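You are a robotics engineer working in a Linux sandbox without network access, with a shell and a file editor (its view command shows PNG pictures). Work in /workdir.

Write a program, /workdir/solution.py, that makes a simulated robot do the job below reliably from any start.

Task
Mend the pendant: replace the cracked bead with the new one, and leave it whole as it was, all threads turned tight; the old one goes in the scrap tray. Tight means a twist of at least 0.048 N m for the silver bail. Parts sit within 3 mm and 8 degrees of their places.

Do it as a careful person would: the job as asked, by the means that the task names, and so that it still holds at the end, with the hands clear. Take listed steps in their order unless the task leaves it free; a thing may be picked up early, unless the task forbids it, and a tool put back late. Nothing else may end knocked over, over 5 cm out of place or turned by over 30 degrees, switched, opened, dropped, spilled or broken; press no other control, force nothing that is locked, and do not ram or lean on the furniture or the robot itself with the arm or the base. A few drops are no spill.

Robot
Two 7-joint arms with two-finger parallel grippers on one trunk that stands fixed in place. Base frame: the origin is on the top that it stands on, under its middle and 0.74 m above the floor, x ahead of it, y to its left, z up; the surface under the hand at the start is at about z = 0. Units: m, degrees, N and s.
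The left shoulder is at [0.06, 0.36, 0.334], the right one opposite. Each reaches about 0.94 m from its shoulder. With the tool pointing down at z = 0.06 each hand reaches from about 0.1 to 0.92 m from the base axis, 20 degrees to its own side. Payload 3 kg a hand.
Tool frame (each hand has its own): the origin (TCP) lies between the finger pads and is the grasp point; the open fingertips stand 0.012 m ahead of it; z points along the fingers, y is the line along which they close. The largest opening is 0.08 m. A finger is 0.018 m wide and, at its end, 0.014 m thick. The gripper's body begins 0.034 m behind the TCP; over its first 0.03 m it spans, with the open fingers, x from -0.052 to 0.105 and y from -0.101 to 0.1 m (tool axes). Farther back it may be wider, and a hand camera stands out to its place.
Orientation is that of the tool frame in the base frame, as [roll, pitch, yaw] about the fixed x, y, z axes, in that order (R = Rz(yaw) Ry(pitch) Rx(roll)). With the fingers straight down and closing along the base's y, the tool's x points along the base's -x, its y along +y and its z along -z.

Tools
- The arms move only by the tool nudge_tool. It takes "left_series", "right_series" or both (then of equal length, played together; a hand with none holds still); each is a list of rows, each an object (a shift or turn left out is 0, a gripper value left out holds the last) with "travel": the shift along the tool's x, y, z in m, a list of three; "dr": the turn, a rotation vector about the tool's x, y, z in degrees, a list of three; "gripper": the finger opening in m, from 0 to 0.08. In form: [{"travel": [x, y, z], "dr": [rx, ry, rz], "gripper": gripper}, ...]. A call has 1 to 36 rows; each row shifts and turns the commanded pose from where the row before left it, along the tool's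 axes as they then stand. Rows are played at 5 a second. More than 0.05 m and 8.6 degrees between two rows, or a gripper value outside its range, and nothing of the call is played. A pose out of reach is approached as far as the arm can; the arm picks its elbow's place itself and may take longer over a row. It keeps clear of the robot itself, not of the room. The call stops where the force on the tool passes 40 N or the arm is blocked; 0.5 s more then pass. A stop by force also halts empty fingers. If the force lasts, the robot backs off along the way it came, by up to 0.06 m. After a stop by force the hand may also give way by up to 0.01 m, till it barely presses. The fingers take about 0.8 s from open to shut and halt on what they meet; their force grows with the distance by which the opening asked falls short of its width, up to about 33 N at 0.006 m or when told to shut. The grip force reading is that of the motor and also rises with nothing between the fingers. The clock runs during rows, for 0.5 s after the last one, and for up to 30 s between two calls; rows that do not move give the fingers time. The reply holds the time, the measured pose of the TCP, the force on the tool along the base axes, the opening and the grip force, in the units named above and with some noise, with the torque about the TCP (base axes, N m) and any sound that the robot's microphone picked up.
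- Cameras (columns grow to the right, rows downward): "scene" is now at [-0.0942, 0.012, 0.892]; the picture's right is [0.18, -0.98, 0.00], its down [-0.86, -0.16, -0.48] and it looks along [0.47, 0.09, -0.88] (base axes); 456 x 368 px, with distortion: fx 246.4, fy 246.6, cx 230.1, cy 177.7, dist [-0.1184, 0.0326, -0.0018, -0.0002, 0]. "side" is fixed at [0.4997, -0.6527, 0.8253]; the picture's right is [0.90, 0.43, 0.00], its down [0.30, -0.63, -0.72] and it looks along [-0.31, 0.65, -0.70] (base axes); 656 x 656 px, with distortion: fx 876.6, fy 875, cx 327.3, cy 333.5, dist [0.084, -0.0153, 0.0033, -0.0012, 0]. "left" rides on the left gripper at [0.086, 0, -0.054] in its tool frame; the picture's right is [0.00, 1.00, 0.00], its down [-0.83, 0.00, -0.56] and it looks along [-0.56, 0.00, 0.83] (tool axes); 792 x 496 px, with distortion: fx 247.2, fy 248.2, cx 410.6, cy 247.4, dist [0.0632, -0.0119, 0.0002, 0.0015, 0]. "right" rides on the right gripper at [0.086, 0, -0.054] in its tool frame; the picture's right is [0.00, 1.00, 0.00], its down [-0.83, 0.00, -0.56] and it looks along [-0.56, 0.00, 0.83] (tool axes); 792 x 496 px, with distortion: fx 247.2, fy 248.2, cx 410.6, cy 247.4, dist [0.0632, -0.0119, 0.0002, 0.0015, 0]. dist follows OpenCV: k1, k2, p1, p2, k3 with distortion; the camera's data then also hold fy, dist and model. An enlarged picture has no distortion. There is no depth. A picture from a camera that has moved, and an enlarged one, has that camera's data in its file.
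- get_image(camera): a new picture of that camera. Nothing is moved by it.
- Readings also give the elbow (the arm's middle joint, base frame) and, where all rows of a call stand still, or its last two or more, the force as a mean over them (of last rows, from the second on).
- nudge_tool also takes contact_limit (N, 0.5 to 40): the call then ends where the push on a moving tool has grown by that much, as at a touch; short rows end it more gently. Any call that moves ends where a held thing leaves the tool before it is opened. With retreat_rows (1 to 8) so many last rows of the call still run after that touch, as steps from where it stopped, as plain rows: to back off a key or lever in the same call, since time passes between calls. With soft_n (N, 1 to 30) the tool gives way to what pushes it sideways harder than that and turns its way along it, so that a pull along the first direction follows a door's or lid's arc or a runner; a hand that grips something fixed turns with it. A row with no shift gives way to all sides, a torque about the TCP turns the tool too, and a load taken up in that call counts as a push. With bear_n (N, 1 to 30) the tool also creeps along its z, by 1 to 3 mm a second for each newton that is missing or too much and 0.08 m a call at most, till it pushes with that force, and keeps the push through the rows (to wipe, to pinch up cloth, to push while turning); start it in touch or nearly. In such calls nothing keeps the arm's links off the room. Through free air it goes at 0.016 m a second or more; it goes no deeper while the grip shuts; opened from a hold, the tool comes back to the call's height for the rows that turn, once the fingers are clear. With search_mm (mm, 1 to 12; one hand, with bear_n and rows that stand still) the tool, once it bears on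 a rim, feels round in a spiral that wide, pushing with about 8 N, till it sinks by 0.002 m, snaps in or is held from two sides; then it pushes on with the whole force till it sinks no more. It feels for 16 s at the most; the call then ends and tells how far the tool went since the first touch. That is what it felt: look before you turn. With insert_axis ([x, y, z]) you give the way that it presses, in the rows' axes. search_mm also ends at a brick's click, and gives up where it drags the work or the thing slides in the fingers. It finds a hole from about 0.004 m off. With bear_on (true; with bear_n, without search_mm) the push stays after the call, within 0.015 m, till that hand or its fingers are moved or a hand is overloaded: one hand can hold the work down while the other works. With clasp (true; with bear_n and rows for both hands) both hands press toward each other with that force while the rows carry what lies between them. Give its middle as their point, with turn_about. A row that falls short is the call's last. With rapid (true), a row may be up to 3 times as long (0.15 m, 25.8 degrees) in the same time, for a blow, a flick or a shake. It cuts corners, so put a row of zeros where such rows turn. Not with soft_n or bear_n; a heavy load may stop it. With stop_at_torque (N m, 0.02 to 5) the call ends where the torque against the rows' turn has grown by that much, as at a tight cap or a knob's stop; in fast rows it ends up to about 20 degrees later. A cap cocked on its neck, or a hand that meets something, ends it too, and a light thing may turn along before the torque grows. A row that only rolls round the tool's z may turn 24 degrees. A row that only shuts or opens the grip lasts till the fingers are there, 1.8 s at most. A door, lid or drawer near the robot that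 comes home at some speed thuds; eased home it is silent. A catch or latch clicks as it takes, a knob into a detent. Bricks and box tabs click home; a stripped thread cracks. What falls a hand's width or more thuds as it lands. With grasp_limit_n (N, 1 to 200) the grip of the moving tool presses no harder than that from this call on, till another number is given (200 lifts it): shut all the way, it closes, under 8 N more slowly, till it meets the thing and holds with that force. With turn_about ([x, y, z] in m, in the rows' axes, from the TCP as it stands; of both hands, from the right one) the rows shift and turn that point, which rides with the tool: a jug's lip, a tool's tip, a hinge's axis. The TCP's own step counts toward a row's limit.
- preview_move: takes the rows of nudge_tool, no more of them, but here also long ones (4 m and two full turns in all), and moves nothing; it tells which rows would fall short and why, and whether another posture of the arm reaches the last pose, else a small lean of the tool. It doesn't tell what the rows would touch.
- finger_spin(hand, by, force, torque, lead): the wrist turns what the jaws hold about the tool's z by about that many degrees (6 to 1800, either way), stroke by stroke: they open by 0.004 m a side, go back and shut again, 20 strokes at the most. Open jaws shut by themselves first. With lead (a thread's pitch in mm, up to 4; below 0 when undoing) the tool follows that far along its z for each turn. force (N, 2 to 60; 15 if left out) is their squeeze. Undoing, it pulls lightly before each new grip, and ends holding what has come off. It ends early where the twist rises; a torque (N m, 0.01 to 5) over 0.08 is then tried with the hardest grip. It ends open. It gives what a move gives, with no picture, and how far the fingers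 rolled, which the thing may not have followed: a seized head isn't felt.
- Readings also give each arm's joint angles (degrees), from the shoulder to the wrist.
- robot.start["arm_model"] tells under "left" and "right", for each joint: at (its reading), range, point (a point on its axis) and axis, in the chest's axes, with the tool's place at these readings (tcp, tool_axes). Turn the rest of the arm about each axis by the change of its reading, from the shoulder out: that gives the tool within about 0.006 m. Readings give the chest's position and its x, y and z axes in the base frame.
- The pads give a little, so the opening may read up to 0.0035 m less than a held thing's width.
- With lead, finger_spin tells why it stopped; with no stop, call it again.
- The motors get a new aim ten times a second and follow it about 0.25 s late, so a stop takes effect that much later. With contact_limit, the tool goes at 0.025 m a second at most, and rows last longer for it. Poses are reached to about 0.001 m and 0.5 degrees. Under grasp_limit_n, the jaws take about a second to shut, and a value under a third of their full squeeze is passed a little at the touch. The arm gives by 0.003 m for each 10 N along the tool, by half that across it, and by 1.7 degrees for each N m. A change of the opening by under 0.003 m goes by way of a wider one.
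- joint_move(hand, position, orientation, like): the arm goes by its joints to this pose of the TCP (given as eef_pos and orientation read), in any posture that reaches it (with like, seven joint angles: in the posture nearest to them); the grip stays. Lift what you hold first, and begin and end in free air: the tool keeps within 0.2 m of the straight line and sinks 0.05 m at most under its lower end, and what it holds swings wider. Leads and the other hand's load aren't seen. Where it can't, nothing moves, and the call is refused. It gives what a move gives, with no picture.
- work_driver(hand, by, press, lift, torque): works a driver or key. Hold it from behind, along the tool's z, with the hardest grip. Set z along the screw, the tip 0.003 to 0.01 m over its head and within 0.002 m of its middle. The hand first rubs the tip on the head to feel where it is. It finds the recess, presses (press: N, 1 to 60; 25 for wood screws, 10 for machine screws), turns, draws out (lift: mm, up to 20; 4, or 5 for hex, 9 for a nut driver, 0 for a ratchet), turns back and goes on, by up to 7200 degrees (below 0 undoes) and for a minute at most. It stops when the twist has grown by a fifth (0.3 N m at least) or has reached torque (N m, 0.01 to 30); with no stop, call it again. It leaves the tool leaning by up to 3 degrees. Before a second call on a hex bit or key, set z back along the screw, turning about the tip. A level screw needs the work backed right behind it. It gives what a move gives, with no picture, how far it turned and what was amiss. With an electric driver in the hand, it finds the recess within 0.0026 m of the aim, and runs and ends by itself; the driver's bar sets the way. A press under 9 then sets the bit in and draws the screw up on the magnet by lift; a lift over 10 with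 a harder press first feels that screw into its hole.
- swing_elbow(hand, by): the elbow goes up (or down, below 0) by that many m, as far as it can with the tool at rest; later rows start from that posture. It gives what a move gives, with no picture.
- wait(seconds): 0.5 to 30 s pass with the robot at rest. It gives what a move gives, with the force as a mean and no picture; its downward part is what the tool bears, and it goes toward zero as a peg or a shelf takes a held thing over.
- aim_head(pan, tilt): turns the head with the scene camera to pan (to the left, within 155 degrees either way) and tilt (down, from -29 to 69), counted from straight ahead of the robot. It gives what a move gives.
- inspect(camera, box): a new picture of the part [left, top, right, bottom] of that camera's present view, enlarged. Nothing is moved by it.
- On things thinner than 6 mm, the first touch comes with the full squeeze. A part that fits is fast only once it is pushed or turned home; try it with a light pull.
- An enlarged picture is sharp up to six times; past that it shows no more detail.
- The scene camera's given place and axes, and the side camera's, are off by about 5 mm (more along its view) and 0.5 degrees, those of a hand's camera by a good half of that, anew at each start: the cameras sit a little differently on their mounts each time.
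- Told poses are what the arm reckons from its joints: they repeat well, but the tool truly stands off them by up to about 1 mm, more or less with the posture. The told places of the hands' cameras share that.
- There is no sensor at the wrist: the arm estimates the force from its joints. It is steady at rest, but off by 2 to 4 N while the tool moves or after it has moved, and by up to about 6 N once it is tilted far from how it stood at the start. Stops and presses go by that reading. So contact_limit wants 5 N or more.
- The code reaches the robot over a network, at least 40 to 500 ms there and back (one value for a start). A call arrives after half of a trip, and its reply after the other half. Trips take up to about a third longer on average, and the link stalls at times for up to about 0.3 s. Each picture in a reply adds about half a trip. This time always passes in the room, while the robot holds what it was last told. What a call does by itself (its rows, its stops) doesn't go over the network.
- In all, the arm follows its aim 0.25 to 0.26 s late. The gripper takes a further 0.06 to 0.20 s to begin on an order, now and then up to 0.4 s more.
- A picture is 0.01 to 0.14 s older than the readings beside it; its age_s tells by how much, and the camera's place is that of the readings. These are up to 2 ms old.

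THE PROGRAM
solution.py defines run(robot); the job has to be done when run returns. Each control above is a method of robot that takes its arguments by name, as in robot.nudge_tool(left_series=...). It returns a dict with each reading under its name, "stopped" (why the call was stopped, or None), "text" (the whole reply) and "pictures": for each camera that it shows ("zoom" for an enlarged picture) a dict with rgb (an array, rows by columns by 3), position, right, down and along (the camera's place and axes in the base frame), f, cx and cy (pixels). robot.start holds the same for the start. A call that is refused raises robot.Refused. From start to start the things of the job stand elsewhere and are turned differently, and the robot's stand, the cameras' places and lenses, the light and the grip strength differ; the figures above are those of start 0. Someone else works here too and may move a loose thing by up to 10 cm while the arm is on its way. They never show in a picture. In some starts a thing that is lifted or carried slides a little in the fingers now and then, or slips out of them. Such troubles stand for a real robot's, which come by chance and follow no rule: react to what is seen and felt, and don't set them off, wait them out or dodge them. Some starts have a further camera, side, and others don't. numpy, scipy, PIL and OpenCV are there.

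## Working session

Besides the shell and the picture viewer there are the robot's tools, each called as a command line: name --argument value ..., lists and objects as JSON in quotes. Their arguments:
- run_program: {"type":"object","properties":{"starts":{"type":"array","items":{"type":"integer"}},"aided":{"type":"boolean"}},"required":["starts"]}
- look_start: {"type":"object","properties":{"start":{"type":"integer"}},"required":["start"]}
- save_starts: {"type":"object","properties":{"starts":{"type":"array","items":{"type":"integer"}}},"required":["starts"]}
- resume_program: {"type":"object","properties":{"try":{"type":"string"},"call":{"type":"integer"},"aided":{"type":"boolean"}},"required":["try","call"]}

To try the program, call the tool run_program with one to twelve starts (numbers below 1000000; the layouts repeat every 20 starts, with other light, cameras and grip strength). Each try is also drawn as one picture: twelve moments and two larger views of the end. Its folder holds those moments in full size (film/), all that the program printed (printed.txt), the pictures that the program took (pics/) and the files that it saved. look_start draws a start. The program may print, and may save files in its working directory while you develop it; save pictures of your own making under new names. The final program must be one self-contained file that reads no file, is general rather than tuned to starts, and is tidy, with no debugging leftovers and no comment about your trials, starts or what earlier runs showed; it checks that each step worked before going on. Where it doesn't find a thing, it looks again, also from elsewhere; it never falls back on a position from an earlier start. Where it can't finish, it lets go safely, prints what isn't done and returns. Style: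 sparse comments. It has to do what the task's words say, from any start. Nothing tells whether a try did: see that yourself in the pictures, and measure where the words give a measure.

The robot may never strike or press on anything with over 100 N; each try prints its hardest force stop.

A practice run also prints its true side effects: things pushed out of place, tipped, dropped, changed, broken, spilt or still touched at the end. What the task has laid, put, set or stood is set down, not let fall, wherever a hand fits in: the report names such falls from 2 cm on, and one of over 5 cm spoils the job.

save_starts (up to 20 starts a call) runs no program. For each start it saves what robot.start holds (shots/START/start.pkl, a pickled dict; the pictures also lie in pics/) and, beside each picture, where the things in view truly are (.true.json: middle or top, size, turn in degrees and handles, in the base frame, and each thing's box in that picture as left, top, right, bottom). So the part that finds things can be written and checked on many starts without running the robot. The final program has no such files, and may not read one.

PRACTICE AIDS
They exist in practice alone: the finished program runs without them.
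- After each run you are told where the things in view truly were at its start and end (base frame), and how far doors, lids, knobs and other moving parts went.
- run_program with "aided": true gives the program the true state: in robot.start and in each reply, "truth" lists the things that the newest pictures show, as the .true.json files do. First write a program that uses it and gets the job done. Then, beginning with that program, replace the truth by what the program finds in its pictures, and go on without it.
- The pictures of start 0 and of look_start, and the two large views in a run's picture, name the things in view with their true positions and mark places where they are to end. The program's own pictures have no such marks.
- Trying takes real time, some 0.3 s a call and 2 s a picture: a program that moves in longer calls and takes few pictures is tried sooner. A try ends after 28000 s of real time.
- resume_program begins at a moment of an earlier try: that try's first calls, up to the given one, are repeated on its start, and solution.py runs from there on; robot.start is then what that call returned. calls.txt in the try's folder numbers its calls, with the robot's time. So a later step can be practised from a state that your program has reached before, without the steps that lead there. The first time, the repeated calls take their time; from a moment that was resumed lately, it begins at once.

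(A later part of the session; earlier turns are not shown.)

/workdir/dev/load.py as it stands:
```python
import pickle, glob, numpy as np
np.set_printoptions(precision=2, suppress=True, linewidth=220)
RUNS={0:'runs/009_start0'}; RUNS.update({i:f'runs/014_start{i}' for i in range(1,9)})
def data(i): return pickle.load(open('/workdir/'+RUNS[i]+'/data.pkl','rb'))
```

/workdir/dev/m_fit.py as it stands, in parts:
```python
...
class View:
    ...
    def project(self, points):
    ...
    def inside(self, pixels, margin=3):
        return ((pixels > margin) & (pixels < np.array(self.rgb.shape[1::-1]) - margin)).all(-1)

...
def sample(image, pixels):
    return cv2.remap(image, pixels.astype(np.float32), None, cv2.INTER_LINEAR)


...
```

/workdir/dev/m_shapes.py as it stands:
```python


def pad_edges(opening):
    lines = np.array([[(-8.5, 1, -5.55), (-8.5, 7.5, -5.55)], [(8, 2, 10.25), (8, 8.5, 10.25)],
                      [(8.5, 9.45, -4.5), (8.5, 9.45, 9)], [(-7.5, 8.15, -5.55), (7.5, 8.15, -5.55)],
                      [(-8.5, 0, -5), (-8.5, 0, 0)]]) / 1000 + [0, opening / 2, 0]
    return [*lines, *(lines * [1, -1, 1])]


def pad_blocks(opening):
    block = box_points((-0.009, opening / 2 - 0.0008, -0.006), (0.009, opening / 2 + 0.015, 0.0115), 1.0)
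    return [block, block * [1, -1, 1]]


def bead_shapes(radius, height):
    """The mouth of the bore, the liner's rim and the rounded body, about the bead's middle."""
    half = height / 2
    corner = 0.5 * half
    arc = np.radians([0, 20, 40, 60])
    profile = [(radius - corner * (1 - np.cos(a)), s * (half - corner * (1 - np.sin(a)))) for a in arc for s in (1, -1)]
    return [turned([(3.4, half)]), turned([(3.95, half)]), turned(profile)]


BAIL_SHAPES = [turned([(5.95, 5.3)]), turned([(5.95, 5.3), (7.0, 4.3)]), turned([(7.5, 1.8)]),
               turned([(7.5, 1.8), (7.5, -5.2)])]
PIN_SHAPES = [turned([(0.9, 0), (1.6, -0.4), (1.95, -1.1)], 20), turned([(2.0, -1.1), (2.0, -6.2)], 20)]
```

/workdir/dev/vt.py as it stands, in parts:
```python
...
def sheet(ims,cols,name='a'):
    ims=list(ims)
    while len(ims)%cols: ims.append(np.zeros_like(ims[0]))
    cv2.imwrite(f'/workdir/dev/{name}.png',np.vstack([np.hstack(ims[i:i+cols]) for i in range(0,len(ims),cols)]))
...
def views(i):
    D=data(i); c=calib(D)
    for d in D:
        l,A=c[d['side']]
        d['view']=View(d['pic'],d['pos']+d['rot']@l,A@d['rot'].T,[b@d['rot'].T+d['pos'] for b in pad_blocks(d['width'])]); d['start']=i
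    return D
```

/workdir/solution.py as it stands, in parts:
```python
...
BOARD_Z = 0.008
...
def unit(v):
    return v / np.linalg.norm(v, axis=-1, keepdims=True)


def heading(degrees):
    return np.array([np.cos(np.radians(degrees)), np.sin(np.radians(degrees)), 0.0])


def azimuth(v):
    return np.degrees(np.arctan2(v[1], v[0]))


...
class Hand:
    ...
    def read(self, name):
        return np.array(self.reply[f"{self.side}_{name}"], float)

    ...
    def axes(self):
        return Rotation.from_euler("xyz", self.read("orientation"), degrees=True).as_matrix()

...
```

View /workdir/dev/a.png

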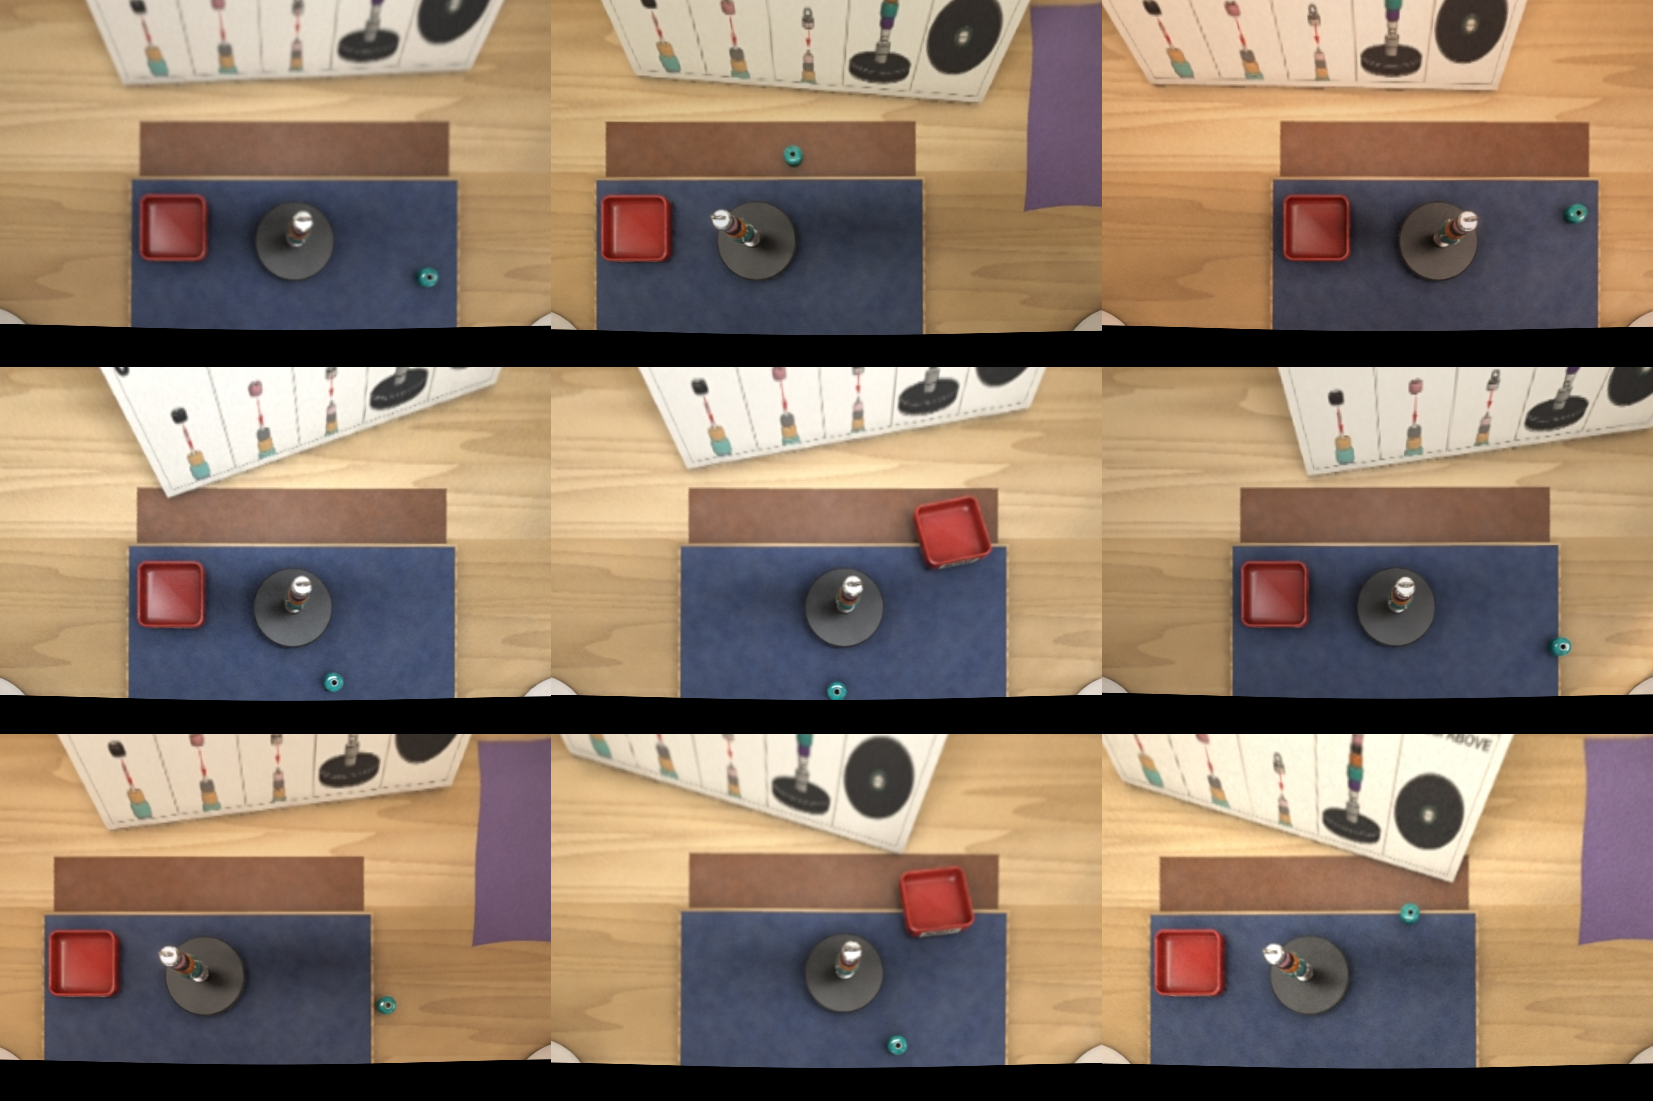

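```bash
cd /workdir; python - <<'E'
import json,glob,pickle
for i in range(20):
    T={}
    for f in glob.glob(f'shots/{i}/pics/*.true.json'):
        for t in json.load(open(f))['things']: T[t['name']]=t
    s=pickle.load(open(f'shots/{i}/start.pkl','rb'))
    def g(n):
        t=T.get(n); 
        return None if t is None else (t.get('centre',t.get('top')),t.get('yaw'),t.get('tilt'))
    print(i,'bail',g('silver bail'),'new',g('new bead'),'tray',g('scrap tray'),'leaf',g('pendant leaflet'),[n for n in T if 'bead' not in n and n not in('silver bail','scrap tray','pendant leaflet','pendant vice','blue work board')], list(s['pictures']))
    print('    L',s['left_eef_pos'],'R',s['right_eef_pos'])
E
python - <<'E'
import pickle
s=pickle.load(open('/workdir/shots/0/start.pkl','rb'))
print({k:(v if k not in('pictures','text','arm_model') else '') for k,v in s.items()})
print({k:{a:(b if a!='rgb' else b.shape) for a,b in v.items()} for k,v in s['pictures'].items()})
print(s['arm_model'])
E
```

```text
0 bail ([0.21, -0.02, 0.145], -90.0, 0) new ([0.169, -0.175, 0.016], 171.0, 0) tray ([0.225, 0.12, 0.012], 90.0, None) leaf ([0.507, -0.018, 0.133], -88.0, 0) [] ['scene', 'right', 'left', 'side']
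    L [0.5949, 0.2462, 0.357] R [0.601, -0.2736, 0.4043]
1 bail ([0.21, 0.08, 0.145], -90.0, 0) new ([0.313, 0.039, 0.008], -154.0, 0) tray ([0.225, 0.22, 0.012], 90.0, None) leaf ([0.492, 0.013, 0.133], -95.0, 0) [] ['scene', 'right', 'left', 'side']
    L [0.4627, 0.487, 0.3073] R [0.5568, -0.0594, 0.3283]
2 bail ([0.21, -0.07, 0.145], -90.0, 0) new ([0.243, -0.232, 0.016], 60.0, 0) tray ([0.225, 0.07, 0.017], -90.0, 0) leaf ([0.495, 0.064, 0.133], -91.0, 0) ['purple cloth'] ['scene', 'right', 'left', 'side']
    L [0.5577, 0.0427, 0.3046] R [0.5516, -0.4272, 0.3514]
3 bail ([0.21, -0.02, 0.145], -90.0, 0) new ([0.124, -0.068, 0.016], 159.0, 0) tray ([0.225, 0.12, 0.012], 90.0, None) leaf ([0.506, -0.036, 0.133], -71.0, 0) ['purple cloth'] ['scene', 'right', 'left', 'side']
    L [0.6351, 0.2749, 0.337] R [0.546, -0.2803, 0.3426]
4 bail ([0.21, -0.02, 0.145], -90.0, 0) new ([0.113, -0.012, 0.016], 138.0, 0) tray ([0.298, -0.145, 0.016], -78.0, 9) leaf ([0.512, -0.021, 0.133], -80.0, 0) ['purple cloth'] ['scene', 'right', 'left', 'side']
    L [0.549, 0.138, 0.3726] R [0.4926, -0.3231, 0.3615]
5 bail ([0.21, -0.02, 0.145], -90.0, 0) new ([0.164, -0.212, 0.016], -7.0, 0) tray ([0.225, 0.12, 0.012], 90.0, None) leaf ([0.496, -0.109, 0.133], -82.0, 0) [] ['scene', 'right', 'left', 'side']
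    L [0.6232, 0.1224, 0.3079] R [0.5981, -0.2823, 0.403]
6 bail ([0.21, 0.08, 0.145], -90.0, 0) new ([0.176, -0.133, 0.008], -124.0, 0) tray ([0.225, 0.22, 0.012], 90.0, None) leaf ([0.512, 0.005, 0.133], -83.0, 0) [] ['scene', 'right', 'left', 'side']
    L [0.5348, 0.406, 0.3332] R [0.534, -0.0098, 0.3444]
7 bail ([0.21, -0.02, 0.145], -90.0, 0) new ([0.127, -0.083, 0.016], 21.0, 0) tray ([0.295, -0.126, 0.016], -83.0, 10) leaf ([0.509, 0.084, 0.133], -107.0, 0) ['purple cloth'] ['scene', 'right', 'left', 'side']
    L [0.6383, 0.1167, 0.3515] R [0.4326, -0.3554, 0.3281]
8 bail ([0.21, 0.08, 0.145], -90.0, 0) new ([0.282, -0.036, 0.016], 92.0, 0) tray ([0.225, 0.22, 0.012], 90.0, None) leaf ([0.479, 0.083, 0.133], -107.0, 0) [] ['scene', 'right', 'left', 'side']
    L [0.4752, 0.4204, 0.3992] R [0.5539, 0.0137, 0.3941]
9 bail ([0.21, -0.02, 0.145], -90.0, 0) new ([0.319, -0.193, 0.008], -164.0, 180) tray None leaf ([0.513, -0.017, 0.133], -87.0, 0) ['purple cloth'] ['scene', 'right', 'left', 'side']
    L [0.6779, 0.1536, 0.3425] R [0.5641, -0.2899, 0.3148]
10 bail ([0.21, 0.08, 0.145], -90.0, 0) new ([0.149, -0.115, 0.016], 45.0, 0) tray ([0.225, 0.22, 0.012], 90.0, None) leaf ([0.495, 0.21, 0.133], -100.0, 0) [] ['scene', 'right', 'left', 'side']
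    L [0.4858, 0.3699, 0.4077] R [0.5913, -0.0864, 0.3252]
11 bail ([0.21, -0.02, 0.145], -90.0, 0) new ([0.304, -0.11, 0.008], 65.0, 0) tray ([0.225, 0.12, 0.012], 90.0, None) leaf ([0.482, -0.027, 0.133], -103.0, 0) ['purple cloth'] ['scene', 'right', 'left', 'side']
    L [0.5458, 0.141, 0.3305] R [0.5312, -0.3022, 0.3415]
12 bail ([0.21, -0.02, 0.145], -90.0, 0) new ([0.286, -0.004, 0.016], -77.0, 0) tray ([0.225, 0.12, 0.012], 90.0, None) leaf ([0.504, -0.013, 0.133], -74.0, 0) [] ['scene', 'right', 'left', 'side']
    L [0.5896, 0.1969, 0.3838] R [0.4926, -0.1938, 0.343]
13 bail ([0.21, -0.07, 0.145], -90.0, 0) new ([0.288, -0.056, 0.016], 30.0, 0) tray ([0.221, -0.249, 0.017], -173.0, 0) leaf ([0.519, -0.076, 0.133], -102.0, 0) ['purple cloth'] ['scene', 'right', 'left', 'side']
    L [0.6189, -0.0129, 0.3136] R [0.4298, -0.4607, 0.3452]
14 bail ([0.21, -0.02, 0.145], -90.0, 0) new ([0.256, -0.116, 0.016], -45.0, 0) tray ([0.225, 0.12, 0.012], 90.0, None) leaf ([0.501, -0.007, 0.133], -108.0, 0) [] ['scene', 'right', 'left', 'side']
    L [0.5927, 0.2037, 0.3987] R [0.5769, -0.2452, 0.3705]
15 bail ([0.21, 0.08, 0.145], -90.0, 0) new ([0.287, 0.076, 0.016], -164.0, 0) tray ([0.202, -0.075, 0.012], -53.0, None) leaf ([0.507, 0.077, 0.133], -99.0, 0) [] ['scene', 'right', 'left', 'side']
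    L [0.4321, 0.3858, 0.3967] R [0.5837, -0.127, 0.3487]
16 bail ([0.21, -0.02, 0.145], -90.0, 0) new ([0.123, -0.039, 0.016], -178.0, 0) tray ([0.225, 0.12, 0.012], 90.0, None) leaf ([0.512, -0.034, 0.133], -82.0, 0) ['purple cloth'] ['scene', 'right', 'left', 'side']
    L [0.6056, 0.2201, 0.4083] R [0.5212, -0.2497, 0.3404]
17 bail ([0.21, -0.02, 0.145], -90.0, 0) new ([0.217, -0.101, 0.016], 100.0, 0) tray ([0.225, 0.12, 0.012], 90.0, None) leaf ([0.5, 0.007, 0.133], -76.0, 0) ['purple cloth'] ['scene', 'right', 'left', 'side']
    L [0.5106, 0.1884, 0.3834] R [0.5459, -0.2592, 0.3052]
18 bail ([0.21, -0.02, 0.145], -90.0, 0) new ([0.253, -0.167, 0.016], -152.0, 0) tray ([0.225, 0.12, 0.012], 90.0, None) leaf ([0.481, 0.06, 0.133], -81.0, 0) ['purple cloth'] ['scene', 'right', 'left', 'side']
    L [0.564, 0.1515, 0.3487] R [0.5208, -0.3424, 0.3649]
19 bail ([0.21, 0.08, 0.145], -90.0, 0) new ([0.203, -0.112, 0.016], -21.0, 0) tray ([0.225, 0.22, 0.017], -90.0, 0) leaf ([0.487, 0.131, 0.133], -76.0, 0) [] ['scene', 'right', 'left', 'side']
    L [0.4256, 0.3473, 0.357] R [0.6105, -0.0282, 0.4075]
{'stopped': None, 'text': '', 'time': 0.0, 'left_eef_pos': [0.5949, 0.2462, 0.357], 'left_orientation': [-180.0, 0.0, 180.0], 'left_contact_force': [0.0, 0.0, 0.0], 'left_ft_torque': [0.0, 0.0, 0.0], 'left_width': 0.08, 'left_grip_force': 0.0, 'left_joint angles': [7.7, -1.2, 4.3, 116.2, 0.1, 64.9, 11.9], 'left_elbow': [0.134, 0.344, 0.6522], 'right_eef_pos': [0.601, -0.2736, 0.4043], 'right_orientation': [-180.0, 0.0, 180.0], 'right_contact_force': [0.0, 0.0, 0.0], 'right_ft_torque': [0.0, 0.0, 0.0], 'right_width': 0.08, 'right_grip_force': 0.1, 'right_joint angles': [5.1, -2.4, 4.0, 110.6, 0.2, 71.8, 9.0], 'right_elbow': [0.1279, -0.3481, 0.6532], 'chest position': [-0.0002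, -0.0001, 0.3339], 'chest axes': [[1.0, 0.0, 0.0], [0.0, 1.0, 0.0], [0.0, 0.0, 1.0]], 'head pan, tilt': [10.3, 61.3], 'pictures': '', 'arm_model': ''}
{'scene': {'position': array([-0.0942,  0.012 ,  0.892 ]), 'right': array([ 0.1792, -0.9838,  0.    ]), 'down': array([-0.8629, -0.1572, -0.4803]), 'along': array([ 0.4725,  0.086 , -0.8771]), 'f': 246.4, 'cx': 230.1, 'cy': 177.7, 'fy': 246.6, 'dist': array([-0.1184,  0.0326, -0.0018, -0.0002,  0.    ]), 'model': 'radial', 'age_s': 0.033, 'rgb': (368, 456, 3)}, 'right': {'position': array([ 0.5146, -0.2743,  0.4589]), 'right': array([3.e-04, 1.e+00, 8.e-04]), 'down': array([ 8.260e-01, -7.000e-04,  5.637e-01]), 'along': array([ 5.637e-01,  5.000e-04, -8.260e-01]), 'f': 247.2, 'cx': 410.6, 'cy': 247.4, 'fy': 248.2, 'dist': array([ 0.0632, -0.0119,  0.0002,  0.0015,  0.    ]), 'model': 'radial', 'age_s': 0.015, 'rgb': (496, 792, 3)}, 'left': {'position': array([0.5098, 0.2475, 0.4111]), 'right': array([0.0012, 1.    , 0.001 ]), 'down': array([ 0.8259, -0.0015,  0.5637]), 'along': array([ 5.637e-01,  1.000e-04, -8.260e-01]), 'f': 247.2, 'cx': 410.6, 'cy': 247.4, 'fy': 248.2, 'dist': array([ 0.0632, -0.0119,  0.0002,  0.0015,  0.    ]), 'model': 'radial', 'age_s': 0.014, 'rgb': (496, 792, 3)}, 'side': {'position': array([ 0.4997, -0.6527,  0.8253]), 'right': array([0.9046, 0.4264, 0.    ]), 'down': array([ 0.2977, -0.6317, -0.7158]), 'along': array([-0.3052,  0.6474, -0.6983]), 'f': 876.6, 'cx': 327.3, 'cy': 333.5, 'fy': 875.0, 'dist': array([ 0.084 , -0.0153,  0.0033, -0.0012,  0.    ]), 'model': 'radial', 'age_s': 0.033, 'rgb': (656, 656, 3)}}
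{'left': {'at': [7.66, -1.16, 4.34, 116.19, 0.09, 64.94, 11.92], 'range': [[-164.0, 164.0], [-99.0, 99.0], [-164.0, 164.0], [6.0, 174.0], [-164.0, 164.0], [-33.0, 179.0], [-209.0, 119.0]], 'point': [[0.06, 0.36, 0.0], [0.06, 0.36, 0.0], [0.0537, 0.3609, 0.316], [0.1343, 0.3437, 0.3176], [0.5088, 0.2643, 0.2299], [0.5088, 0.2643, 0.2299], [0.595, 0.246, 0.1229]], 'axis': [[0.0, 0.0, -1.0], [0.1332, 0.9911, 0.0], [0.0201, -0.0027, -0.9998], [0.2078, 0.9782, 0.0015], [-0.8864, 0.1877, 0.4232], [0.2072, 0.9783, 0.0001], [-0.0004, -0.0001, 1.0]], 'slides': [False, False, False, False, False, False, False], 'tcp': [0.595, 0.2461, 0.0229], 'tool_axes': [[-1.0, 0.0007, -0.0004], [0.0007, 1.0, 0.0001], [0.0004, 0.0001, -1.0]]}, 'right': {'at': [5.05, -2.37, 3.97, 110.61, 0.17, 71.77, 8.96], 'range': [[-164.0, 164.0], [-99.0, 99.0], [-164.0, 164.0], [6.0, 174.0], [-164.0, 164.0], [-33.0, 179.0], [-209.0, 119.0]], 'point': [[0.06, -0.36, 0.0], [0.06, -0.36, 0.0], [0.047, -0.3612, 0.3158], [0.1284, -0.3482, 0.3192], [0.5141, -0.2871, 0.2774], [0.5141, -0.2871, 0.2774], [0.601, -0.2734, 0.1704]], 'axis': [[0.0, 0.0, 1.0], [-0.0881, 0.9961, 0.0], [-0.0413, -0.0036, 0.9991], [-0.1567, 0.9876, -0.0029], [0.9382, 0.148, -0.3129], [-0.1558, 0.9878, -0.0001], [0.0, -0.0001, -1.0]], 'slides': [False, False, False, False, False, False, False], 'tcp': [0.601, -0.2735, 0.0704], 'tool_axes': [[-1.0, 0.0, 0.0], [0.0, 1.0, -0.0001], [0.0, -0.0001, -1.0]]}}
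```

```bash
cd /workdir; cat runs/014_start8/printed.txt | cut -c1-400 | head -80; cat runs/016_start2/printed.txt | cut -c1-500 | head -60
```

```text
time: 101.2; eef_pos: [0.21, 0.08, 0.1499]; contact_force: [-0.1, 1.0, -2.2]; mean force: [0.01, 1.03, -2.34]; ft_torque: [-0.13, 0.0, 0.05]; width: 0.0231; grip_force: 0.0; fingers rolled: -1011.0; strokes: 7
time: 145.7; eef_pos: [0.2102, 0.0793, 0.1566]; contact_force: [0.5, 0.1, -1.5]; ft_torque: [-0.03, -0.11, 0.02]; width: 0.014; grip_force: 13.2; fingers rolled: -540.0; strokes: 4; stopped: it has come off its thread and is still held
  off silver bail t=156.7 w=0.0133 inhand [-0.2 -0.4  3.8] tilt 0
  low silver bail t=163.9 w=0.0133 inhand [ 0.3 -0.   3.5] tilt 0
parked False [ 0.225 -0.09   0.022] 18.57043438516149 silver bail [0.225, -0.09, 0.019] yaw 91.0 tilt 0
  gripped pink bead t=179.6 w=0.0129 inhand [ 0.6 -0.2  8.2] tilt 0
  off pink bead t=181.8 w=0.0129 inhand [ 0.8 -0.3  8.1] tilt 0
  low pink bead t=188.8 w=0.0129 inhand [ 0.3 -0.2  7.9] tilt 0
parked True [ 0.145 -0.05   0.022] 14.66671520694645 pink bead [0.144, -0.05, 0.013] yaw -92.0 tilt 0
  gripped black bead t=204.3 w=0.015 inhand [-0.2  0.3  8.9] tilt 0
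  off black bead t=206.8 w=0.015 inhand [ 0.3 -0.3  8.4] tilt 0
TROUBLE the right hand was stopped: stopped in row 10 (right hand): the held thing left the tool; the commanded pose is now the measured one
   silver bail [0.225, -0.09, 0.019] yaw 91.0 tilt 0
   pink bead [0.144, -0.05, 0.013] yaw -92.0 tilt 0
   black bead [0.143, 0.169, 0.014] yaw -36.0 tilt 0
   amber bead [0.21, 0.08, 0.105] yaw -90.0 tilt 0
   new bead [0.282, -0.036, 0.016] yaw 92.0 tilt 0
   cracked bead [0.21, 0.08, 0.091] yaw -90.0 tilt 0
gauge [-90.0, -90.0] [(2, 5.0, [-90.0, -90.0]), (3, 2.8, [-90.0, -90.0]), (4, 6.3, [-88.0, -90.0]), (5, 3.9, [-88.0, -90.0]), (6, 4.3, [-88.0, -90.0]), (7, 8.1, [-88.0, -90.0]), (8, 8.5, [-87.0, -90.0]), (10, 11.3, [-64.0, -90.0])]
120 0.06 15 fingers rolled: 12.0; strokes: 2; stopped: the twist at the wrist rose to the torque asked for [-79.0, -90.0]
gauge [-79.0, -90.0] [(2, 4.6, [-79.0, -90.0]), (3, 5.9, [-76.0, -90.0]), (4, 4.0, [-76.0, -90.0]), (5, 5.2, [-76.0, -90.0]), (6, 4.7, [-76.0, -90.0]), (7, 6.3, [-56.0, -90.0])]
120 0.06 15 fingers rolled: 32.0; strokes: 2; stopped: the twist at the wrist rose to the torque asked for [-88.0, -90.0]
30 0.08 15 fingers rolled: 30.0; strokes: 2 [-90.0, -90.0]
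30 0.08 15 fingers rolled: 30.0; strokes: 2 [-90.0, -90.0]
gauge [-90.0, -90.0] [(2, 4.5, [-90.0, -90.0]), (3, 2.7, [-90.0, -90.0]), (4, 4.3, [-90.0, -90.0]), (5, 5.0, [-90.0, -90.0]), (6, 4.2, [-90.0, -90.0]), (7, 5.2, [-90.0, -90.0]), (8, 8.7, [-90.0, -90.0]), (10, 11.7, [-90.0, -90.0]), (12, 11.1, [-90.0, -89.0]), (15, 12.5, [-66.0, -89.0])]
120 0.06 15 fingers rolled: 23.0; strokes: 2; stopped: the twist at the wrist rose to the torque asked for [-76.0, -89.0]
own 15 [-90.0, -90.0]
gauge [-90.0, -90.0] [(2, 5.2, [-90.0, -90.0]), (3, 5.3, [-90.0, -90.0]), (4, 5.2, [-90.0, -90.0]), (5, 3.9, [-89.0, -90.0]), (6, 6.4, [-89.0, -90.0]), (7, 7.3, [-89.0, -89.0]), (8, 6.1, [-89.0, -89.0]), (10, 10.6, [-89.0, -89.0]), (12, 10.6, [-89.0, -89.0]), (15, 12.0, [-88.0, -89.0])]
120 0.06 15 fingers rolled: 2.0; strokes: 2; stopped: the twist at the wrist rose to the torque asked for [-89.0, -89.0]
own 25 [-89.0, -89.0]
gauge [-89.0, -89.0] [(2, 2.7, [-90.0, -89.0]), (3, 6.3, [-89.0, -89.0]), (4, 4.9, [-89.0, -89.0]), (5, 5.0, [-89.0, -89.0]), (6, 5.4, [-89.0, -89.0]), (7, 5.9, [-89.0, -89.0]), (8, 6.7, [-89.0, -89.0]), (10, 11.2, [-68.0, -89.0])]
```

View /workdir/start0/pics/000_side.png

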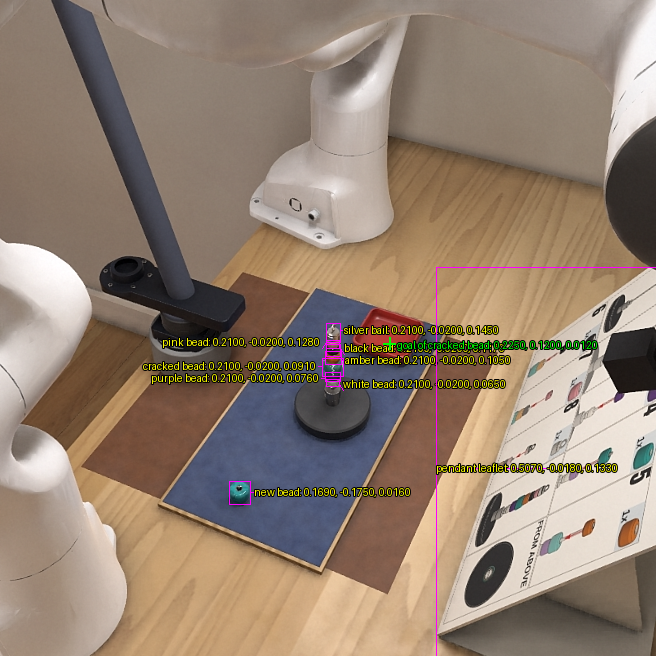

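```bash
cd /workdir; sed -n '/^def run/,$p' solution.py | head -70; cut -c1-330 runs/017_start0/printed.txt | head -70
```

```text
def run(robot):
    np.set_printoptions(precision=3, suppress=True, linewidth=200)
    H={s:Hand(robot,s) for s in SHOULDERS}
    for h in H.values(): h.go([0.42,0.33*h.sign,0.38],0,0); print(h.side,h.read('elbow'),h.read('joint angles'))
    for h in H.values():
        h.reply=robot.wait(seconds=.5)
        s=h.sign
        for x,y in [(.21,.08),(.21,0),(.21,-.07),(.21,-.15),(.21,-.22),(.28,-.22),(.16,-.22),(.16,-.12),(.16,-.02),(.16,.06),(.125,.06),(.125,-.02),(.125,-.12),(.11,0.0),(.11,.05),(.10,-.05),(.28,.18),(.225,.2)]:
            h.go([.25,.05*s,.2],0,0)
            h.reply=robot.swing_elbow(hand=h.side,by=0.2); e0=h.read('elbow'); q0=h.read('joint angles')
            p=np.array([x,y*s,.19]); ok=h.move(p,-30*s,0); 
            print(h.side,p[:2],'err',round(np.linalg.norm(h.pos-p),3),'elbow',h.read('elbow'),'q',h.read('joint angles'),'| from',e0,q0[2],h.reply['stopped'])
            h.move([.25,.05*s,.2],0,0); print('      back',h.read('elbow'),h.read('joint angles')[2])
        h.go([0.42,0.33*h.sign,0.38],0,0)
    print(h.reply['text']); print(robot.start['arm_model']['left'])
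left [-0.056  0.37   0.639] [  4.9 -35.5  -0.2 145.3  -0.1  70.1   4.8]
right [-0.057 -0.366  0.639] [  3.6 -35.6   1.  145.3   0.6  70.2   4.2]
left [0.21 0.08] err 0.001 elbow [-0.012  0.398  0.65 ] q [ 46.6 -27.6  18.7 169.3  13.9  37.8  22.3] | from [0.007 0.359 0.656] 23.6 None
      back [0.008 0.356 0.656] 24.2
left [0.21 0.  ] err 0.0 elbow [0.032 0.337 0.659] q [ 42.9 -14.1  26.2 156.9   9.7  36.2  30.6] | from [0.007 0.357 0.656] 24.0 None
      back [0.007 0.357 0.656] 24.4
left [ 0.21 -0.07] err 0.001 elbow [0.076 0.291 0.653] q [ 39.7  -2.4  31.4 144.9   1.4  37.6  39.8] | from [0.007 0.357 0.656] 24.4 None
      back [0.006 0.356 0.656] 24.9
left [ 0.21 -0.15] err 0.001 elbow [0.126 0.244 0.632] q [ 41.1  10.5  32.7 130.4  -9.5  40.9  50.7] | from [0.009 0.357 0.657] 23.6 None
      back [0.006 0.356 0.656] 25.2
left [ 0.21 -0.22] err 0.002 elbow [0.16  0.201 0.601] q [ 44.2  22.   33.  115.3 -15.9  47.1  56. ] | from [0.006 0.355 0.656] 25.3 None
      back [0.003 0.355 0.656] 26.2
left [ 0.28 -0.22] err 0.001 elbow [0.183 0.199 0.59 ] q [ 40.6  25.   30.8 110.6 -17.1  48.5  50.6] | from [0.004 0.354 0.656] 26.4 None
      back [0.001 0.353 0.655] 27.3
left [ 0.16 -0.22] err 0.009 elbow [0.148 0.207 0.609] q [ 43.5  19.9  37.7 119.5 -17.1  45.7  62.2] | from [0.003 0.352 0.655] 27.5 None
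      back [-0.001  0.352  0.655] 28.5
left [ 0.16 -0.12] err 0.001 elbow [0.094 0.267 0.645] q [ 37.2   3.9  40.8 138.5  -4.2  38.7  51.4] | from [0.    0.352 0.655] 28.6 None
      back [0.002 0.354 0.655] 27.2
left [ 0.16 -0.02] err 0.001 elbow [0.02  0.335 0.657] q [ 43.5 -14.3  33.6 156.1  13.6  36.8  35.4] | from [0.002 0.353 0.655] 27.4 None
      back [-0.     0.353  0.655] 27.7
left [0.16 0.06] err 0.001 elbow [-0.028  0.406  0.645] q [ 49.6 -29.5  27.  169.4  20.8  39.   27.3] | from [0.001 0.353 0.655] 27.4 None
      back [0.001 0.352 0.655] 28.0
left [0.125 0.06 ] err 0.0 elbow [-0.036  0.421  0.64 ] q [ 53.7 -31.9  30.2 170.4  24.1  40.5  31.6] | from [0.001 0.353 0.655] 27.7 None
      back [0.    0.352 0.655] 28.4
left [ 0.125 -0.02 ] err 0.001 elbow [0.006 0.344 0.656] q [ 45.6 -16.4  37.4 157.3  16.4  37.3  38.5] | from [0.    0.352 0.655] 28.6 None
      back [-0.001  0.352  0.655] 28.5
left [ 0.125 -0.12 ] err 0.001 elbow [0.083 0.269 0.647] q [ 38.7   2.7  43.6 139.8  -3.4  38.4  54.7] | from [-0.001  0.351  0.655] 28.8 None
      back [-0.002  0.351  0.655] 29.3
left [0.11 0.  ] err 0.001 elbow [-0.011  0.365  0.653] q [ 48.1 -20.8  37.3 160.5  20.8  38.6  37.1] | from [-0.003  0.351  0.654] 29.5 None
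      back [-0.004  0.351  0.654] 29.7
left [0.11 0.05] err 0.0 elbow [-0.036  0.418  0.641] q [ 54.5 -31.   32.4 169.3  25.   40.   34. ] | from [-0.002  0.35   0.655] 29.6 None
      back [0.001 0.35  0.655] 28.9
left [ 0.1  -0.05] err 0.001 elbow [0.031 0.325 0.657] q [ 53.2 -10.7  32.4 152.9   9.9  36.5  47.3] | from [-0.001  0.351  0.655] 28.9 None
      back [0.012 0.362 0.657] 20.7
left [0.28 0.18] err 0.001 elbow [-0.092  0.349  0.623] q [ 13.7 -38.9  34.1 173.8  30.1  44.5 -10.9] | from [0.013 0.361 0.657] 20.8 None
      back [-0.065  0.311  0.632] 54.8
left [0.225 0.2  ] err 0.021 elbow [-0.237  0.227  0.309] q [-10.1 -98.6  74.1 173.8  75.  100.2 -30. ] | from [0.005 0.356 0.656] 25.2 None
      back [-0.207  0.194  0.422] 76.7
right [ 0.21 -0.08] err 0.0 elbow [-0.014 -0.397  0.65 ] q [ 45.9 -27.7  19.5 169.1  14.1  38.2  22.2] | from [ 0.003 -0.356  0.656] 26.1 None
      back [ 0.006 -0.356  0.656] 24.7
right [0.21 0.  ] err 0.001 elbow [ 0.031 -0.337  0.659] q [ 42.6 -14.1  26.4 156.9  10.8  36.1  29.6] | from [ 0.006 -0.357  0.656] 24.7 None
      back [ 0.006 -0.356  0.656] 25.1
right [0.21 0.07] err 0.0 elbow [ 0.075 -0.292  0.653] q [ 39.4  -2.8  31.5 145.2   3.   37.1  38.4] | from [ 0.006 -0.355  0.656] 25.2 None
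      back [ 0.004 -0.356  0.656] 25.4
right [0.21 0.15] err 0.001 elbow [ 0.129 -0.243  0.631] q [ 39.4  11.1  34.3 129.7  -9.5  41.9  50.1] | from [ 0.005 -0.356  0.656] 25.4 None
      back [ 0.002 -0.355  0.655] 26.8
right [0.21 0.22] err 0.041 elbow [ 0.147 -0.228  0.62 ] q [ 39.1  15.9  35.4 123.8 -12.9  43.9  57. ] | from [ 0.003 -0.354  0.655] 26.9 None
      back [ 0.003 -0.356  0.656] 26.0
right [0.28 0.22] err 0.001 elbow [ 0.184 -0.199  0.59 ] q [ 40.6  25.2  30.6 110.3 -16.4  49.   50.1] | from [ 0.003 -0.356  0.656] 25.9 None
      back [ 0.002 -0.354  0.655] 27.0
right [0.16 0.22] err 0.073 elbow [ 0.121 -0.247  0.634] q [ 38.4   9.9  37.9 131.2  -9.   41.3  60.6] | from [ 0.003 -0.353  0.656] 27.0 None
      back [ 0.    -0.353  0.655] 27.9
right [0.16 0.12] err 0.001 elbow [ 0.093 -0.267  0.645] q [ 38.2   3.6  39.7 138.7  -3.4  38.4  50.8] | from [ 0.001 -0.352  0.655] 28.0 None
      back [-0.001 -0.353  0.655] 28.4
right [0.16 0.02] err 0.001 elbow [ 0.017 -0.335  0.657] q [ 42.4 -14.7  35.  156.4  14.   36.2  35.5] | from [-0.    -0.352  0.655] 28.5 None
      back [ 0.    -0.352  0.655] 28.3
right [ 0.16 -0.06] err 0.001 elbow [-0.03  -0.404  0.645] q [ 48.7 -29.6  28.  169.   21.1  39.5  26.9] | from [-0.001 -0.352  0.655] 28.7 None
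      back [-0.001 -0.351  0.655] 28.9
right [ 0.125 -0.06 ] err 0.001 elbow [-0.039 -0.422  0.639] q [ 53.1 -32.3  30.8 170.4  24.7  40.8  30.9] | from [-0.001 -0.351  0.655] 28.9 None
      back [-0.002 -0.351  0.655] 29.2
right [0.125 0.02 ] err 0.0 elbow [ 0.005 -0.343  0.655] q [ 44.6 -16.5  38.2 157.1  16.5  37.6  38.4] | from [-0.003 -0.352  0.654] 29.3 None
      back [-0.001 -0.351  0.655] 29.2
right [0.125 0.12 ] err 0.001 elbow [ 0.084 -0.268  0.647] q [ 37.6   2.9  44.5 139.5  -3.5  38.3  54.8] | from [-0.003 -0.351  0.654] 29.6 None
      back [-0.004 -0.35   0.654] 30.3
right [ 0.11 -0.  ] err 0.0 elbow [-0.015 -0.367  0.652] q [ 47.9 -21.5  38.  161.3  21.7  37.5  36.6] | from [-0.004 -0.35   0.654] 30.2 None
      back [-0.001 -0.353  0.655] 28.4
right [ 0.11 -0.05] err 0.001 elbow [-0.036 -0.418  0.641] q [ 54.4 -30.9  32.4 169.3  25.1  40.1  33.3] | from [-0.002 -0.352  0.655] 28.8 None
      back [ 0.    -0.351  0.655] 28.7
right [0.1  0.05] err 0.001 elbow [ 0.036 -0.325  0.658] q [ 57.2 -10.1  28.4 152.8   7.6  36.7  49. ] | from [-0.002 -0.352  0.655] 29.0 None
      back [ 0.019 -0.366  0.658] 16.7
```

```bash
cd /workdir/dev; grep -rn "preview" --include=*.py . ../solution.py | head; grep -rh -A3 "in reach\|fall short" ../runs/*/printed.txt | cut -c1-400 | head -20
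cat > m_survey.py <<'E'


# ---------------------------------------------------------------- maps of the table

CELL = 0.0015
AREA = np.stack(np.meshgrid(np.arange(0.04, 0.54, CELL), np.arange(-0.42, 0.42, CELL), indexing="ij"), -1)


def tones(rgb):
    """Redness, blueness and brightness, on log scales."""
    r, g, b = np.moveaxis(np.log(np.asarray(rgb, np.float32) + 4), -1, 0)
    return np.stack([r - g, b - g, (r + g + b) / 3], -1)


def from_above(view, height):
    """The tones of the plane at that height, and where the picture shows it."""
    points = np.dstack([AREA, np.full(AREA.shape[:2], height)])
    pixels = view.project(points)
    shown = view.inside(pixels) & (unit(points - view.origin) @ view.axes[2] > 0.45)
    return cv2.GaussianBlur(tones(sample(view.rgb, pixels)), (0, 0), 0.8), shown


def disc(radius):
    return cv2.getStructuringElement(cv2.MORPH_ELLIPSE, (2 * round(radius / CELL) + 1,) * 2)


def patches(mask, thin=0.003):
    """The places of the cells in each sizeable patch of the mask, the largest first."""
    labels, count = ndimage.label(cv2.morphologyEx(mask.astype(np.uint8), cv2.MORPH_OPEN, disc(thin)))
    sizes = np.bincount(labels.ravel())[1:]
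    return [AREA[labels == i + 1].astype(np.float32) for i in np.argsort(-sizes)[:6] if sizes[i] > 400]


def board_tone(view):
    tone, shown = from_above(view, BOARD_Z)
    blue = np.where(shown, np.minimum(tone[..., 1], 0.15 - tone[..., 0]), -1)
    window = (round(0.14 / CELL), round(0.3 / CELL))
    i, j = np.unravel_index(ndimage.uniform_filter(blue, window, mode="constant", cval=-1).argmax(), blue.shape)
    near = (np.abs(AREA - AREA[i, j]) < [0.07, 0.15]).all(-1)
    return np.median(tone[near & shown], 0)


def find_board(view, base):
    tone, shown = from_above(view, BOARD_Z)
    for cells in patches(shown & (np.linalg.norm((tone - base) * [1, 1, 0.15], axis=-1) < 0.24)):
        centre, sides, turn = cv2.minAreaRect(cells)
        if abs(min(sides) - 0.2) < 0.03 and abs(max(sides) - 0.4) < 0.04:
            return Slab(np.array(centre), turn, np.array(sides) / 2)


def find_tray(view, base):
    tone, shown = from_above(view, 0.018)
    tone -= base
    for cells in patches(shown & (tone[..., 0] > 0.6) & (tone[..., 0] + tone[..., 1] > 0.16), 0.0015):
        centre, sides, turn = cv2.minAreaRect(cells)
        if 0.062 < min(sides) and max(sides) < 0.1 and len(cells) * CELL ** 2 > 0.5 * np.prod(sides):
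            return Slab(np.array(centre), turn, np.full(2, 0.0375))


def find_vice(view, base):
    tone, shown = from_above(view, VICE_Z)
    grey = shown * np.exp(-(((tone - base - [0.12, -0.27, 0.05]) / [0.2, 0.17, 0.8]) ** 2).sum(-1))
    inner, outer = (cv2.filter2D(grey, -1, k / k.sum()) for k in (disc(VICE_RADIUS), disc(1.4 * VICE_RADIUS)))
    match = 2 * (inner - outer) * (AREA[..., 0] < 0.33)
    if match.max() > 0.25:
        return np.r_[AREA[np.unravel_index(match.argmax(), match.shape)], VICE_Z]


def find_leaflet(view, base):
    """The edge on which it stands, as a flat slab."""
    tone, shown = from_above(view, 0.0)
    for cells in patches(shown & ((tone - base) @ [-1, 1.5, 1] > 0.25) & (tone[..., 2] > base[2] + 0.5), 0.006)[:1]:
        corners = cv2.approxPolyDP(cv2.convexHull(cells), 0.006, True)[:, 0].astype(float)
        sides = np.roll(corners, -1, 0) - corners
        i = (-sides[:, 1] - 0.5 * np.abs(sides[:, 0])).argmax()
        if np.linalg.norm(sides[i]) > 0.15:
            return Slab(corners[i] + sides[i] / 2, azimuth(sides[i]) + 90, np.array([0, np.linalg.norm(sides[i]) / 2]))


def blobs(view, base, part):
    """How much each place looks like the part: a small spot unlike all round it, of about its colour."""
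    tone, shown = from_above(view, BOARD_Z + part.radius)
    spot = disc(0.7 * part.radius)
    tone = (tone - base) / [0.2, 0.22, 0.35]
    middle = cv2.filter2D(tone, -1, spot / spot.sum())
    steps = [np.linalg.norm(middle - np.roll(tone, np.round(heading(a)[:2] * (part.radius + 0.007) / CELL).astype(int),
                                             (0, 1)), axis=-1) for a in range(0, 360, 30)]
    unlike = np.linalg.norm(middle - np.array(part.tone) / [0.2, 0.22, 0.35], axis=-1)
    return np.minimum(np.sort(steps, 0)[1], 3) / (1 + unlike ** 2 / 3) * ndimage.binary_erosion(shown, iterations=4)
E
cat > t10.py <<'E'
from vt import *
from collections import namedtuple
Slab=namedtuple('Slab','centre turn half'); VICE_Z=.023; VICE_RADIUS=.046
exec(open('m_survey.py').read())
P=namedtuple('P','radius tone')
ims=[]
np.set_printoptions(precision=3)
for i in range(9):
    D=views(i); v=D[2]['view']; T=D[2]['truth']; t=time.time()
    base=board_tone(v); b=find_board(v,base); tr=find_tray(v,base); vi=find_vice(v,base); L=find_leaflet(v,base)
    bl=blobs(v,base,P(.011,(-.5,-.3,.35)))
    print(i,base,round(time.time()-t,2)); print('  board',b,T['blue work board']['centre']); print('  tray',tr,T['scrap tray']['centre'],T['scrap tray']['yaw']); print('  vice',vi,T['pendant vice']['centre'])
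    l=T['pendant leaflet']; print('  leaf',L,np.array(l['centre'])-.0965*heading(l['yaw']+90),l['yaw']+90)
    print('  bead',AREA[np.unravel_index(bl.argmax(),bl.shape)],bl.max(),T['new bead']['centre'])
    ims.append(cv2.applyColorMap(np.clip(bl*100,0,255).astype('uint8')[::-1,::-1],cv2.COLORMAP_JET))
sheet(ims,3)
E
python t10.py
```

```text
{'stopped': None, 'text': 'right hand would fall short: row 1 (row 1: joint 4 at its end (1 is at the shoulder); short by 0.139 m and 0.0 degrees; no clear posture reaches the last pose from here; it does with the tool turned by [-26.0, 15.0, 0.0] degrees about the base axes)', 'right hand would fall short': 'row 1 (row 1: joint 4 at its end (1 is at the shoulder); short by 0.139 m and 0.0 degrees
0.02 0.18 right hand would fall short: row 1 (row 1: joint 4 at its end (1 is at the shoulder); short by 0.139 m and 0.0 degrees; no clear posture reaches the last pose from here; it does with the tool turned by [-26.0, 15.0, 0.0] degrees about the base axes)
0.02 0.22 every row is in reach
0.02 0.26 every row is in reach
0.02 0.3 every row is in reach
0.17 0.18 right hand would fall short: row 1 (row 1: joint 2, 4 at its end (1 is at the shoulder); short by 0.072 m and 0.0 degrees; another posture of the arm reaches the last pose)
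0.17 0.22 right hand would fall short: row 1 (row 1: joint 2, 4 at its end (1 is at the shoulder); short by 0.035 m and 0.0 degrees; another posture of the arm reaches the last pose)
0.17 0.26 every row is in reach
0.17 0.3 every row is in reach
[0.113, -0.012, 0.02] 0 right hand would fall short: row 1 (row 1: the arm would meet the robot's body; short by 0.027 m and 5.0 degrees; no clear posture reaches the last pose from here; it does with the tool turned by [0.0, 15.0, 0.0] degrees about the base axes)
[0.113, -0.012, 0.02] 30 every row is in reach
[0.113, -0.012, 0.02] 150 every row is in reach
[0.113, -0.012, 0.02] 180 every row is in reach
[0.125, -0.06, 0.02] 150 every row is in reach
[0.125, -0.06, 0.02] 40 every row is in reach
[0.1, 0.1, 0.02] 90 every row is in reach
0 [-0.109  0.255  4.339] 0.3
  board Slab(centre=array([ 0.195, -0.023]), turn=0.0, half=array([0.088, 0.193])) [0.19, -0.02, 0.004]
  tray Slab(centre=array([0.225, 0.118]), turn=90.0, half=array([0.037, 0.037])) [0.225, 0.12, 0.017] -90.0
  vice [ 0.21  -0.022  0.023] [0.21, -0.02, 0.074]
  leaf Slab(centre=array([0.417, 0.026]), turn=np.float64(1.5481582875486026), half=array([0.   , 0.083])) [ 0.411 -0.021  0.133] 2.0
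  bead [ 0.166 -0.177] 2.671628722063376 [0.169, -0.175, 0.016]
1 [-0.08   0.197  4.265] 0.28
  board Slab(centre=array([0.192, 0.08 ]), turn=90.0, half=array([0.194, 0.091])) [0.19, 0.08, 0.004]
  tray Slab(centre=array([0.225, 0.221]), turn=90.0, half=array([0.037, 0.037])) [0.225, 0.22, 0.017] -90.0
  vice [0.21  0.081 0.023] [0.21, 0.08, 0.074]
  leaf Slab(centre=array([0.416, 0.121]), turn=np.float64(-6.259036091509117), half=array([0.   , 0.117])) [0.396 0.021 0.133] -5.0
  bead [0.307 0.041] 2.9983228336218612 [0.313, 0.039, 0.008]
2 [0.02  0.164 4.344] 0.28
  board Slab(centre=array([ 0.194, -0.069]), turn=90.0, half=array([0.193, 0.088])) [0.19, -0.07, 0.004]
  tray Slab(centre=array([0.225, 0.071]), turn=90.0, half=array([0.037, 0.037])) [0.225, 0.07, 0.017] -90.0
  vice [ 0.21  -0.07   0.023] [0.21, -0.07, 0.074]
  leaf Slab(centre=array([0.411, 0.151]), turn=np.float64(-2.9545785953873605), half=array([0.   , 0.116])) [0.399 0.066 0.133] -1.0
  bead [ 0.244 -0.232] 2.8418224998917903 [0.243, -0.232, 0.016]
3 [-0.138  0.283  4.481] 0.28
  board Slab(centre=array([ 0.193, -0.019]), turn=89.75721740722656, half=array([0.194, 0.091])) [0.19, -0.02, 0.004]
  tray Slab(centre=array([0.225, 0.121]), turn=90.0, half=array([0.037, 0.037])) [0.225, 0.12, 0.017] -90.0
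  vice [ 0.21  -0.019  0.023] [0.21, -0.02, 0.074]
  leaf Slab(centre=array([0.399, 0.004]), turn=np.float64(21.037506357805725), half=array([0.   , 0.115])) [ 0.415 -0.067  0.133] 19.0
  bead [ 0.121 -0.067] 2.7657563425347775 [0.124, -0.068, 0.016]
4 [-0.129  0.277  4.469] 0.28
  board Slab(centre=array([ 0.194, -0.02 ]), turn=-0.0, half=array([0.089, 0.194])) [0.19, -0.02, 0.004]
  tray Slab(centre=array([ 0.3  , -0.146]), turn=13.324506759643555, half=array([0.037, 0.037])) [0.298, -0.145, 0.016] -78.0
  vice [ 0.21  -0.021  0.023] [0.21, -0.02, 0.074]
  leaf Slab(centre=array([0.412, 0.049]), turn=np.float64(8.399092515143366), half=array([0.   , 0.113])) [ 0.417 -0.038  0.133] 10.0
  bead [ 0.112 -0.012] 2.8585473029859227 [0.113, -0.012, 0.016]
5 [-0.105  0.25   4.337] 0.28
  board Slab(centre=array([ 0.195, -0.022]), turn=90.0, half=array([0.194, 0.089])) [0.19, -0.02, 0.004]
  tray Slab(centre=array([0.227, 0.119]), turn=90.0, half=array([0.037, 0.037])) [0.225, 0.12, 0.017] -90.0
  vice [ 0.211 -0.021  0.023] [0.21, -0.02, 0.074]
  leaf Slab(centre=array([ 0.403, -0.05 ]), turn=np.float64(8.857961762778217), half=array([0.   , 0.117])) [ 0.4   -0.122  0.133] 8.0
  bead [ 0.166 -0.211] 2.8256294042558636 [0.164, -0.212, 0.016]
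6 [-0.038  0.191  4.324] 0.28
  board Slab(centre=array([0.194, 0.082]), turn=90.0, half=array([0.194, 0.087])) [0.19, 0.08, 0.004]
  tray Slab(centre=array([0.224, 0.223]), turn=90.0, half=array([0.037, 0.037])) [0.225, 0.22, 0.017] -90.0
  vice [0.208 0.081 0.023] [0.21, 0.08, 0.074]
  leaf Slab(centre=array([0.417, 0.073]), turn=np.float64(6.766177173991281), half=array([0.   , 0.134])) [ 0.416 -0.007  0.133] 7.0
  bead [ 0.174 -0.129] 2.6370687235173302 [0.176, -0.133, 0.008]
7 [-0.095  0.232  4.444] 0.29
  board Slab(centre=array([ 0.194, -0.02 ]), turn=89.61023712158203, half=array([0.194, 0.092])) [0.19, -0.02, 0.004]
  tray Slab(centre=array([ 0.298, -0.128]), turn=7.696045398712158, half=array([0.037, 0.037])) [0.295, -0.126, 0.016] -83.0
  vice [ 0.211 -0.021  0.023] [0.21, -0.02, 0.074]
  leaf None [0.417 0.112 0.133] -17.0
  bead [ 0.126 -0.082] 2.640464462931427 [0.127, -0.083, 0.016]
8 [-0.082  0.207  4.49 ] 0.29
  board Slab(centre=array([0.193, 0.077]), turn=90.0, half=array([0.194, 0.09 ])) [0.19, 0.08, 0.004]
  tray Slab(centre=array([0.224, 0.219]), turn=90.0, half=array([0.037, 0.037])) [0.225, 0.22, 0.017] -90.0
  vice [0.21  0.078 0.023] [0.21, 0.08, 0.074]
  leaf Slab(centre=array([0.412, 0.159]), turn=np.float64(-18.43494591232981), half=array([0.   , 0.104])) [0.387 0.111 0.133] -17.0
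  bead [ 0.279 -0.037] 2.6502725537459053 [0.282, -0.036, 0.016]
```

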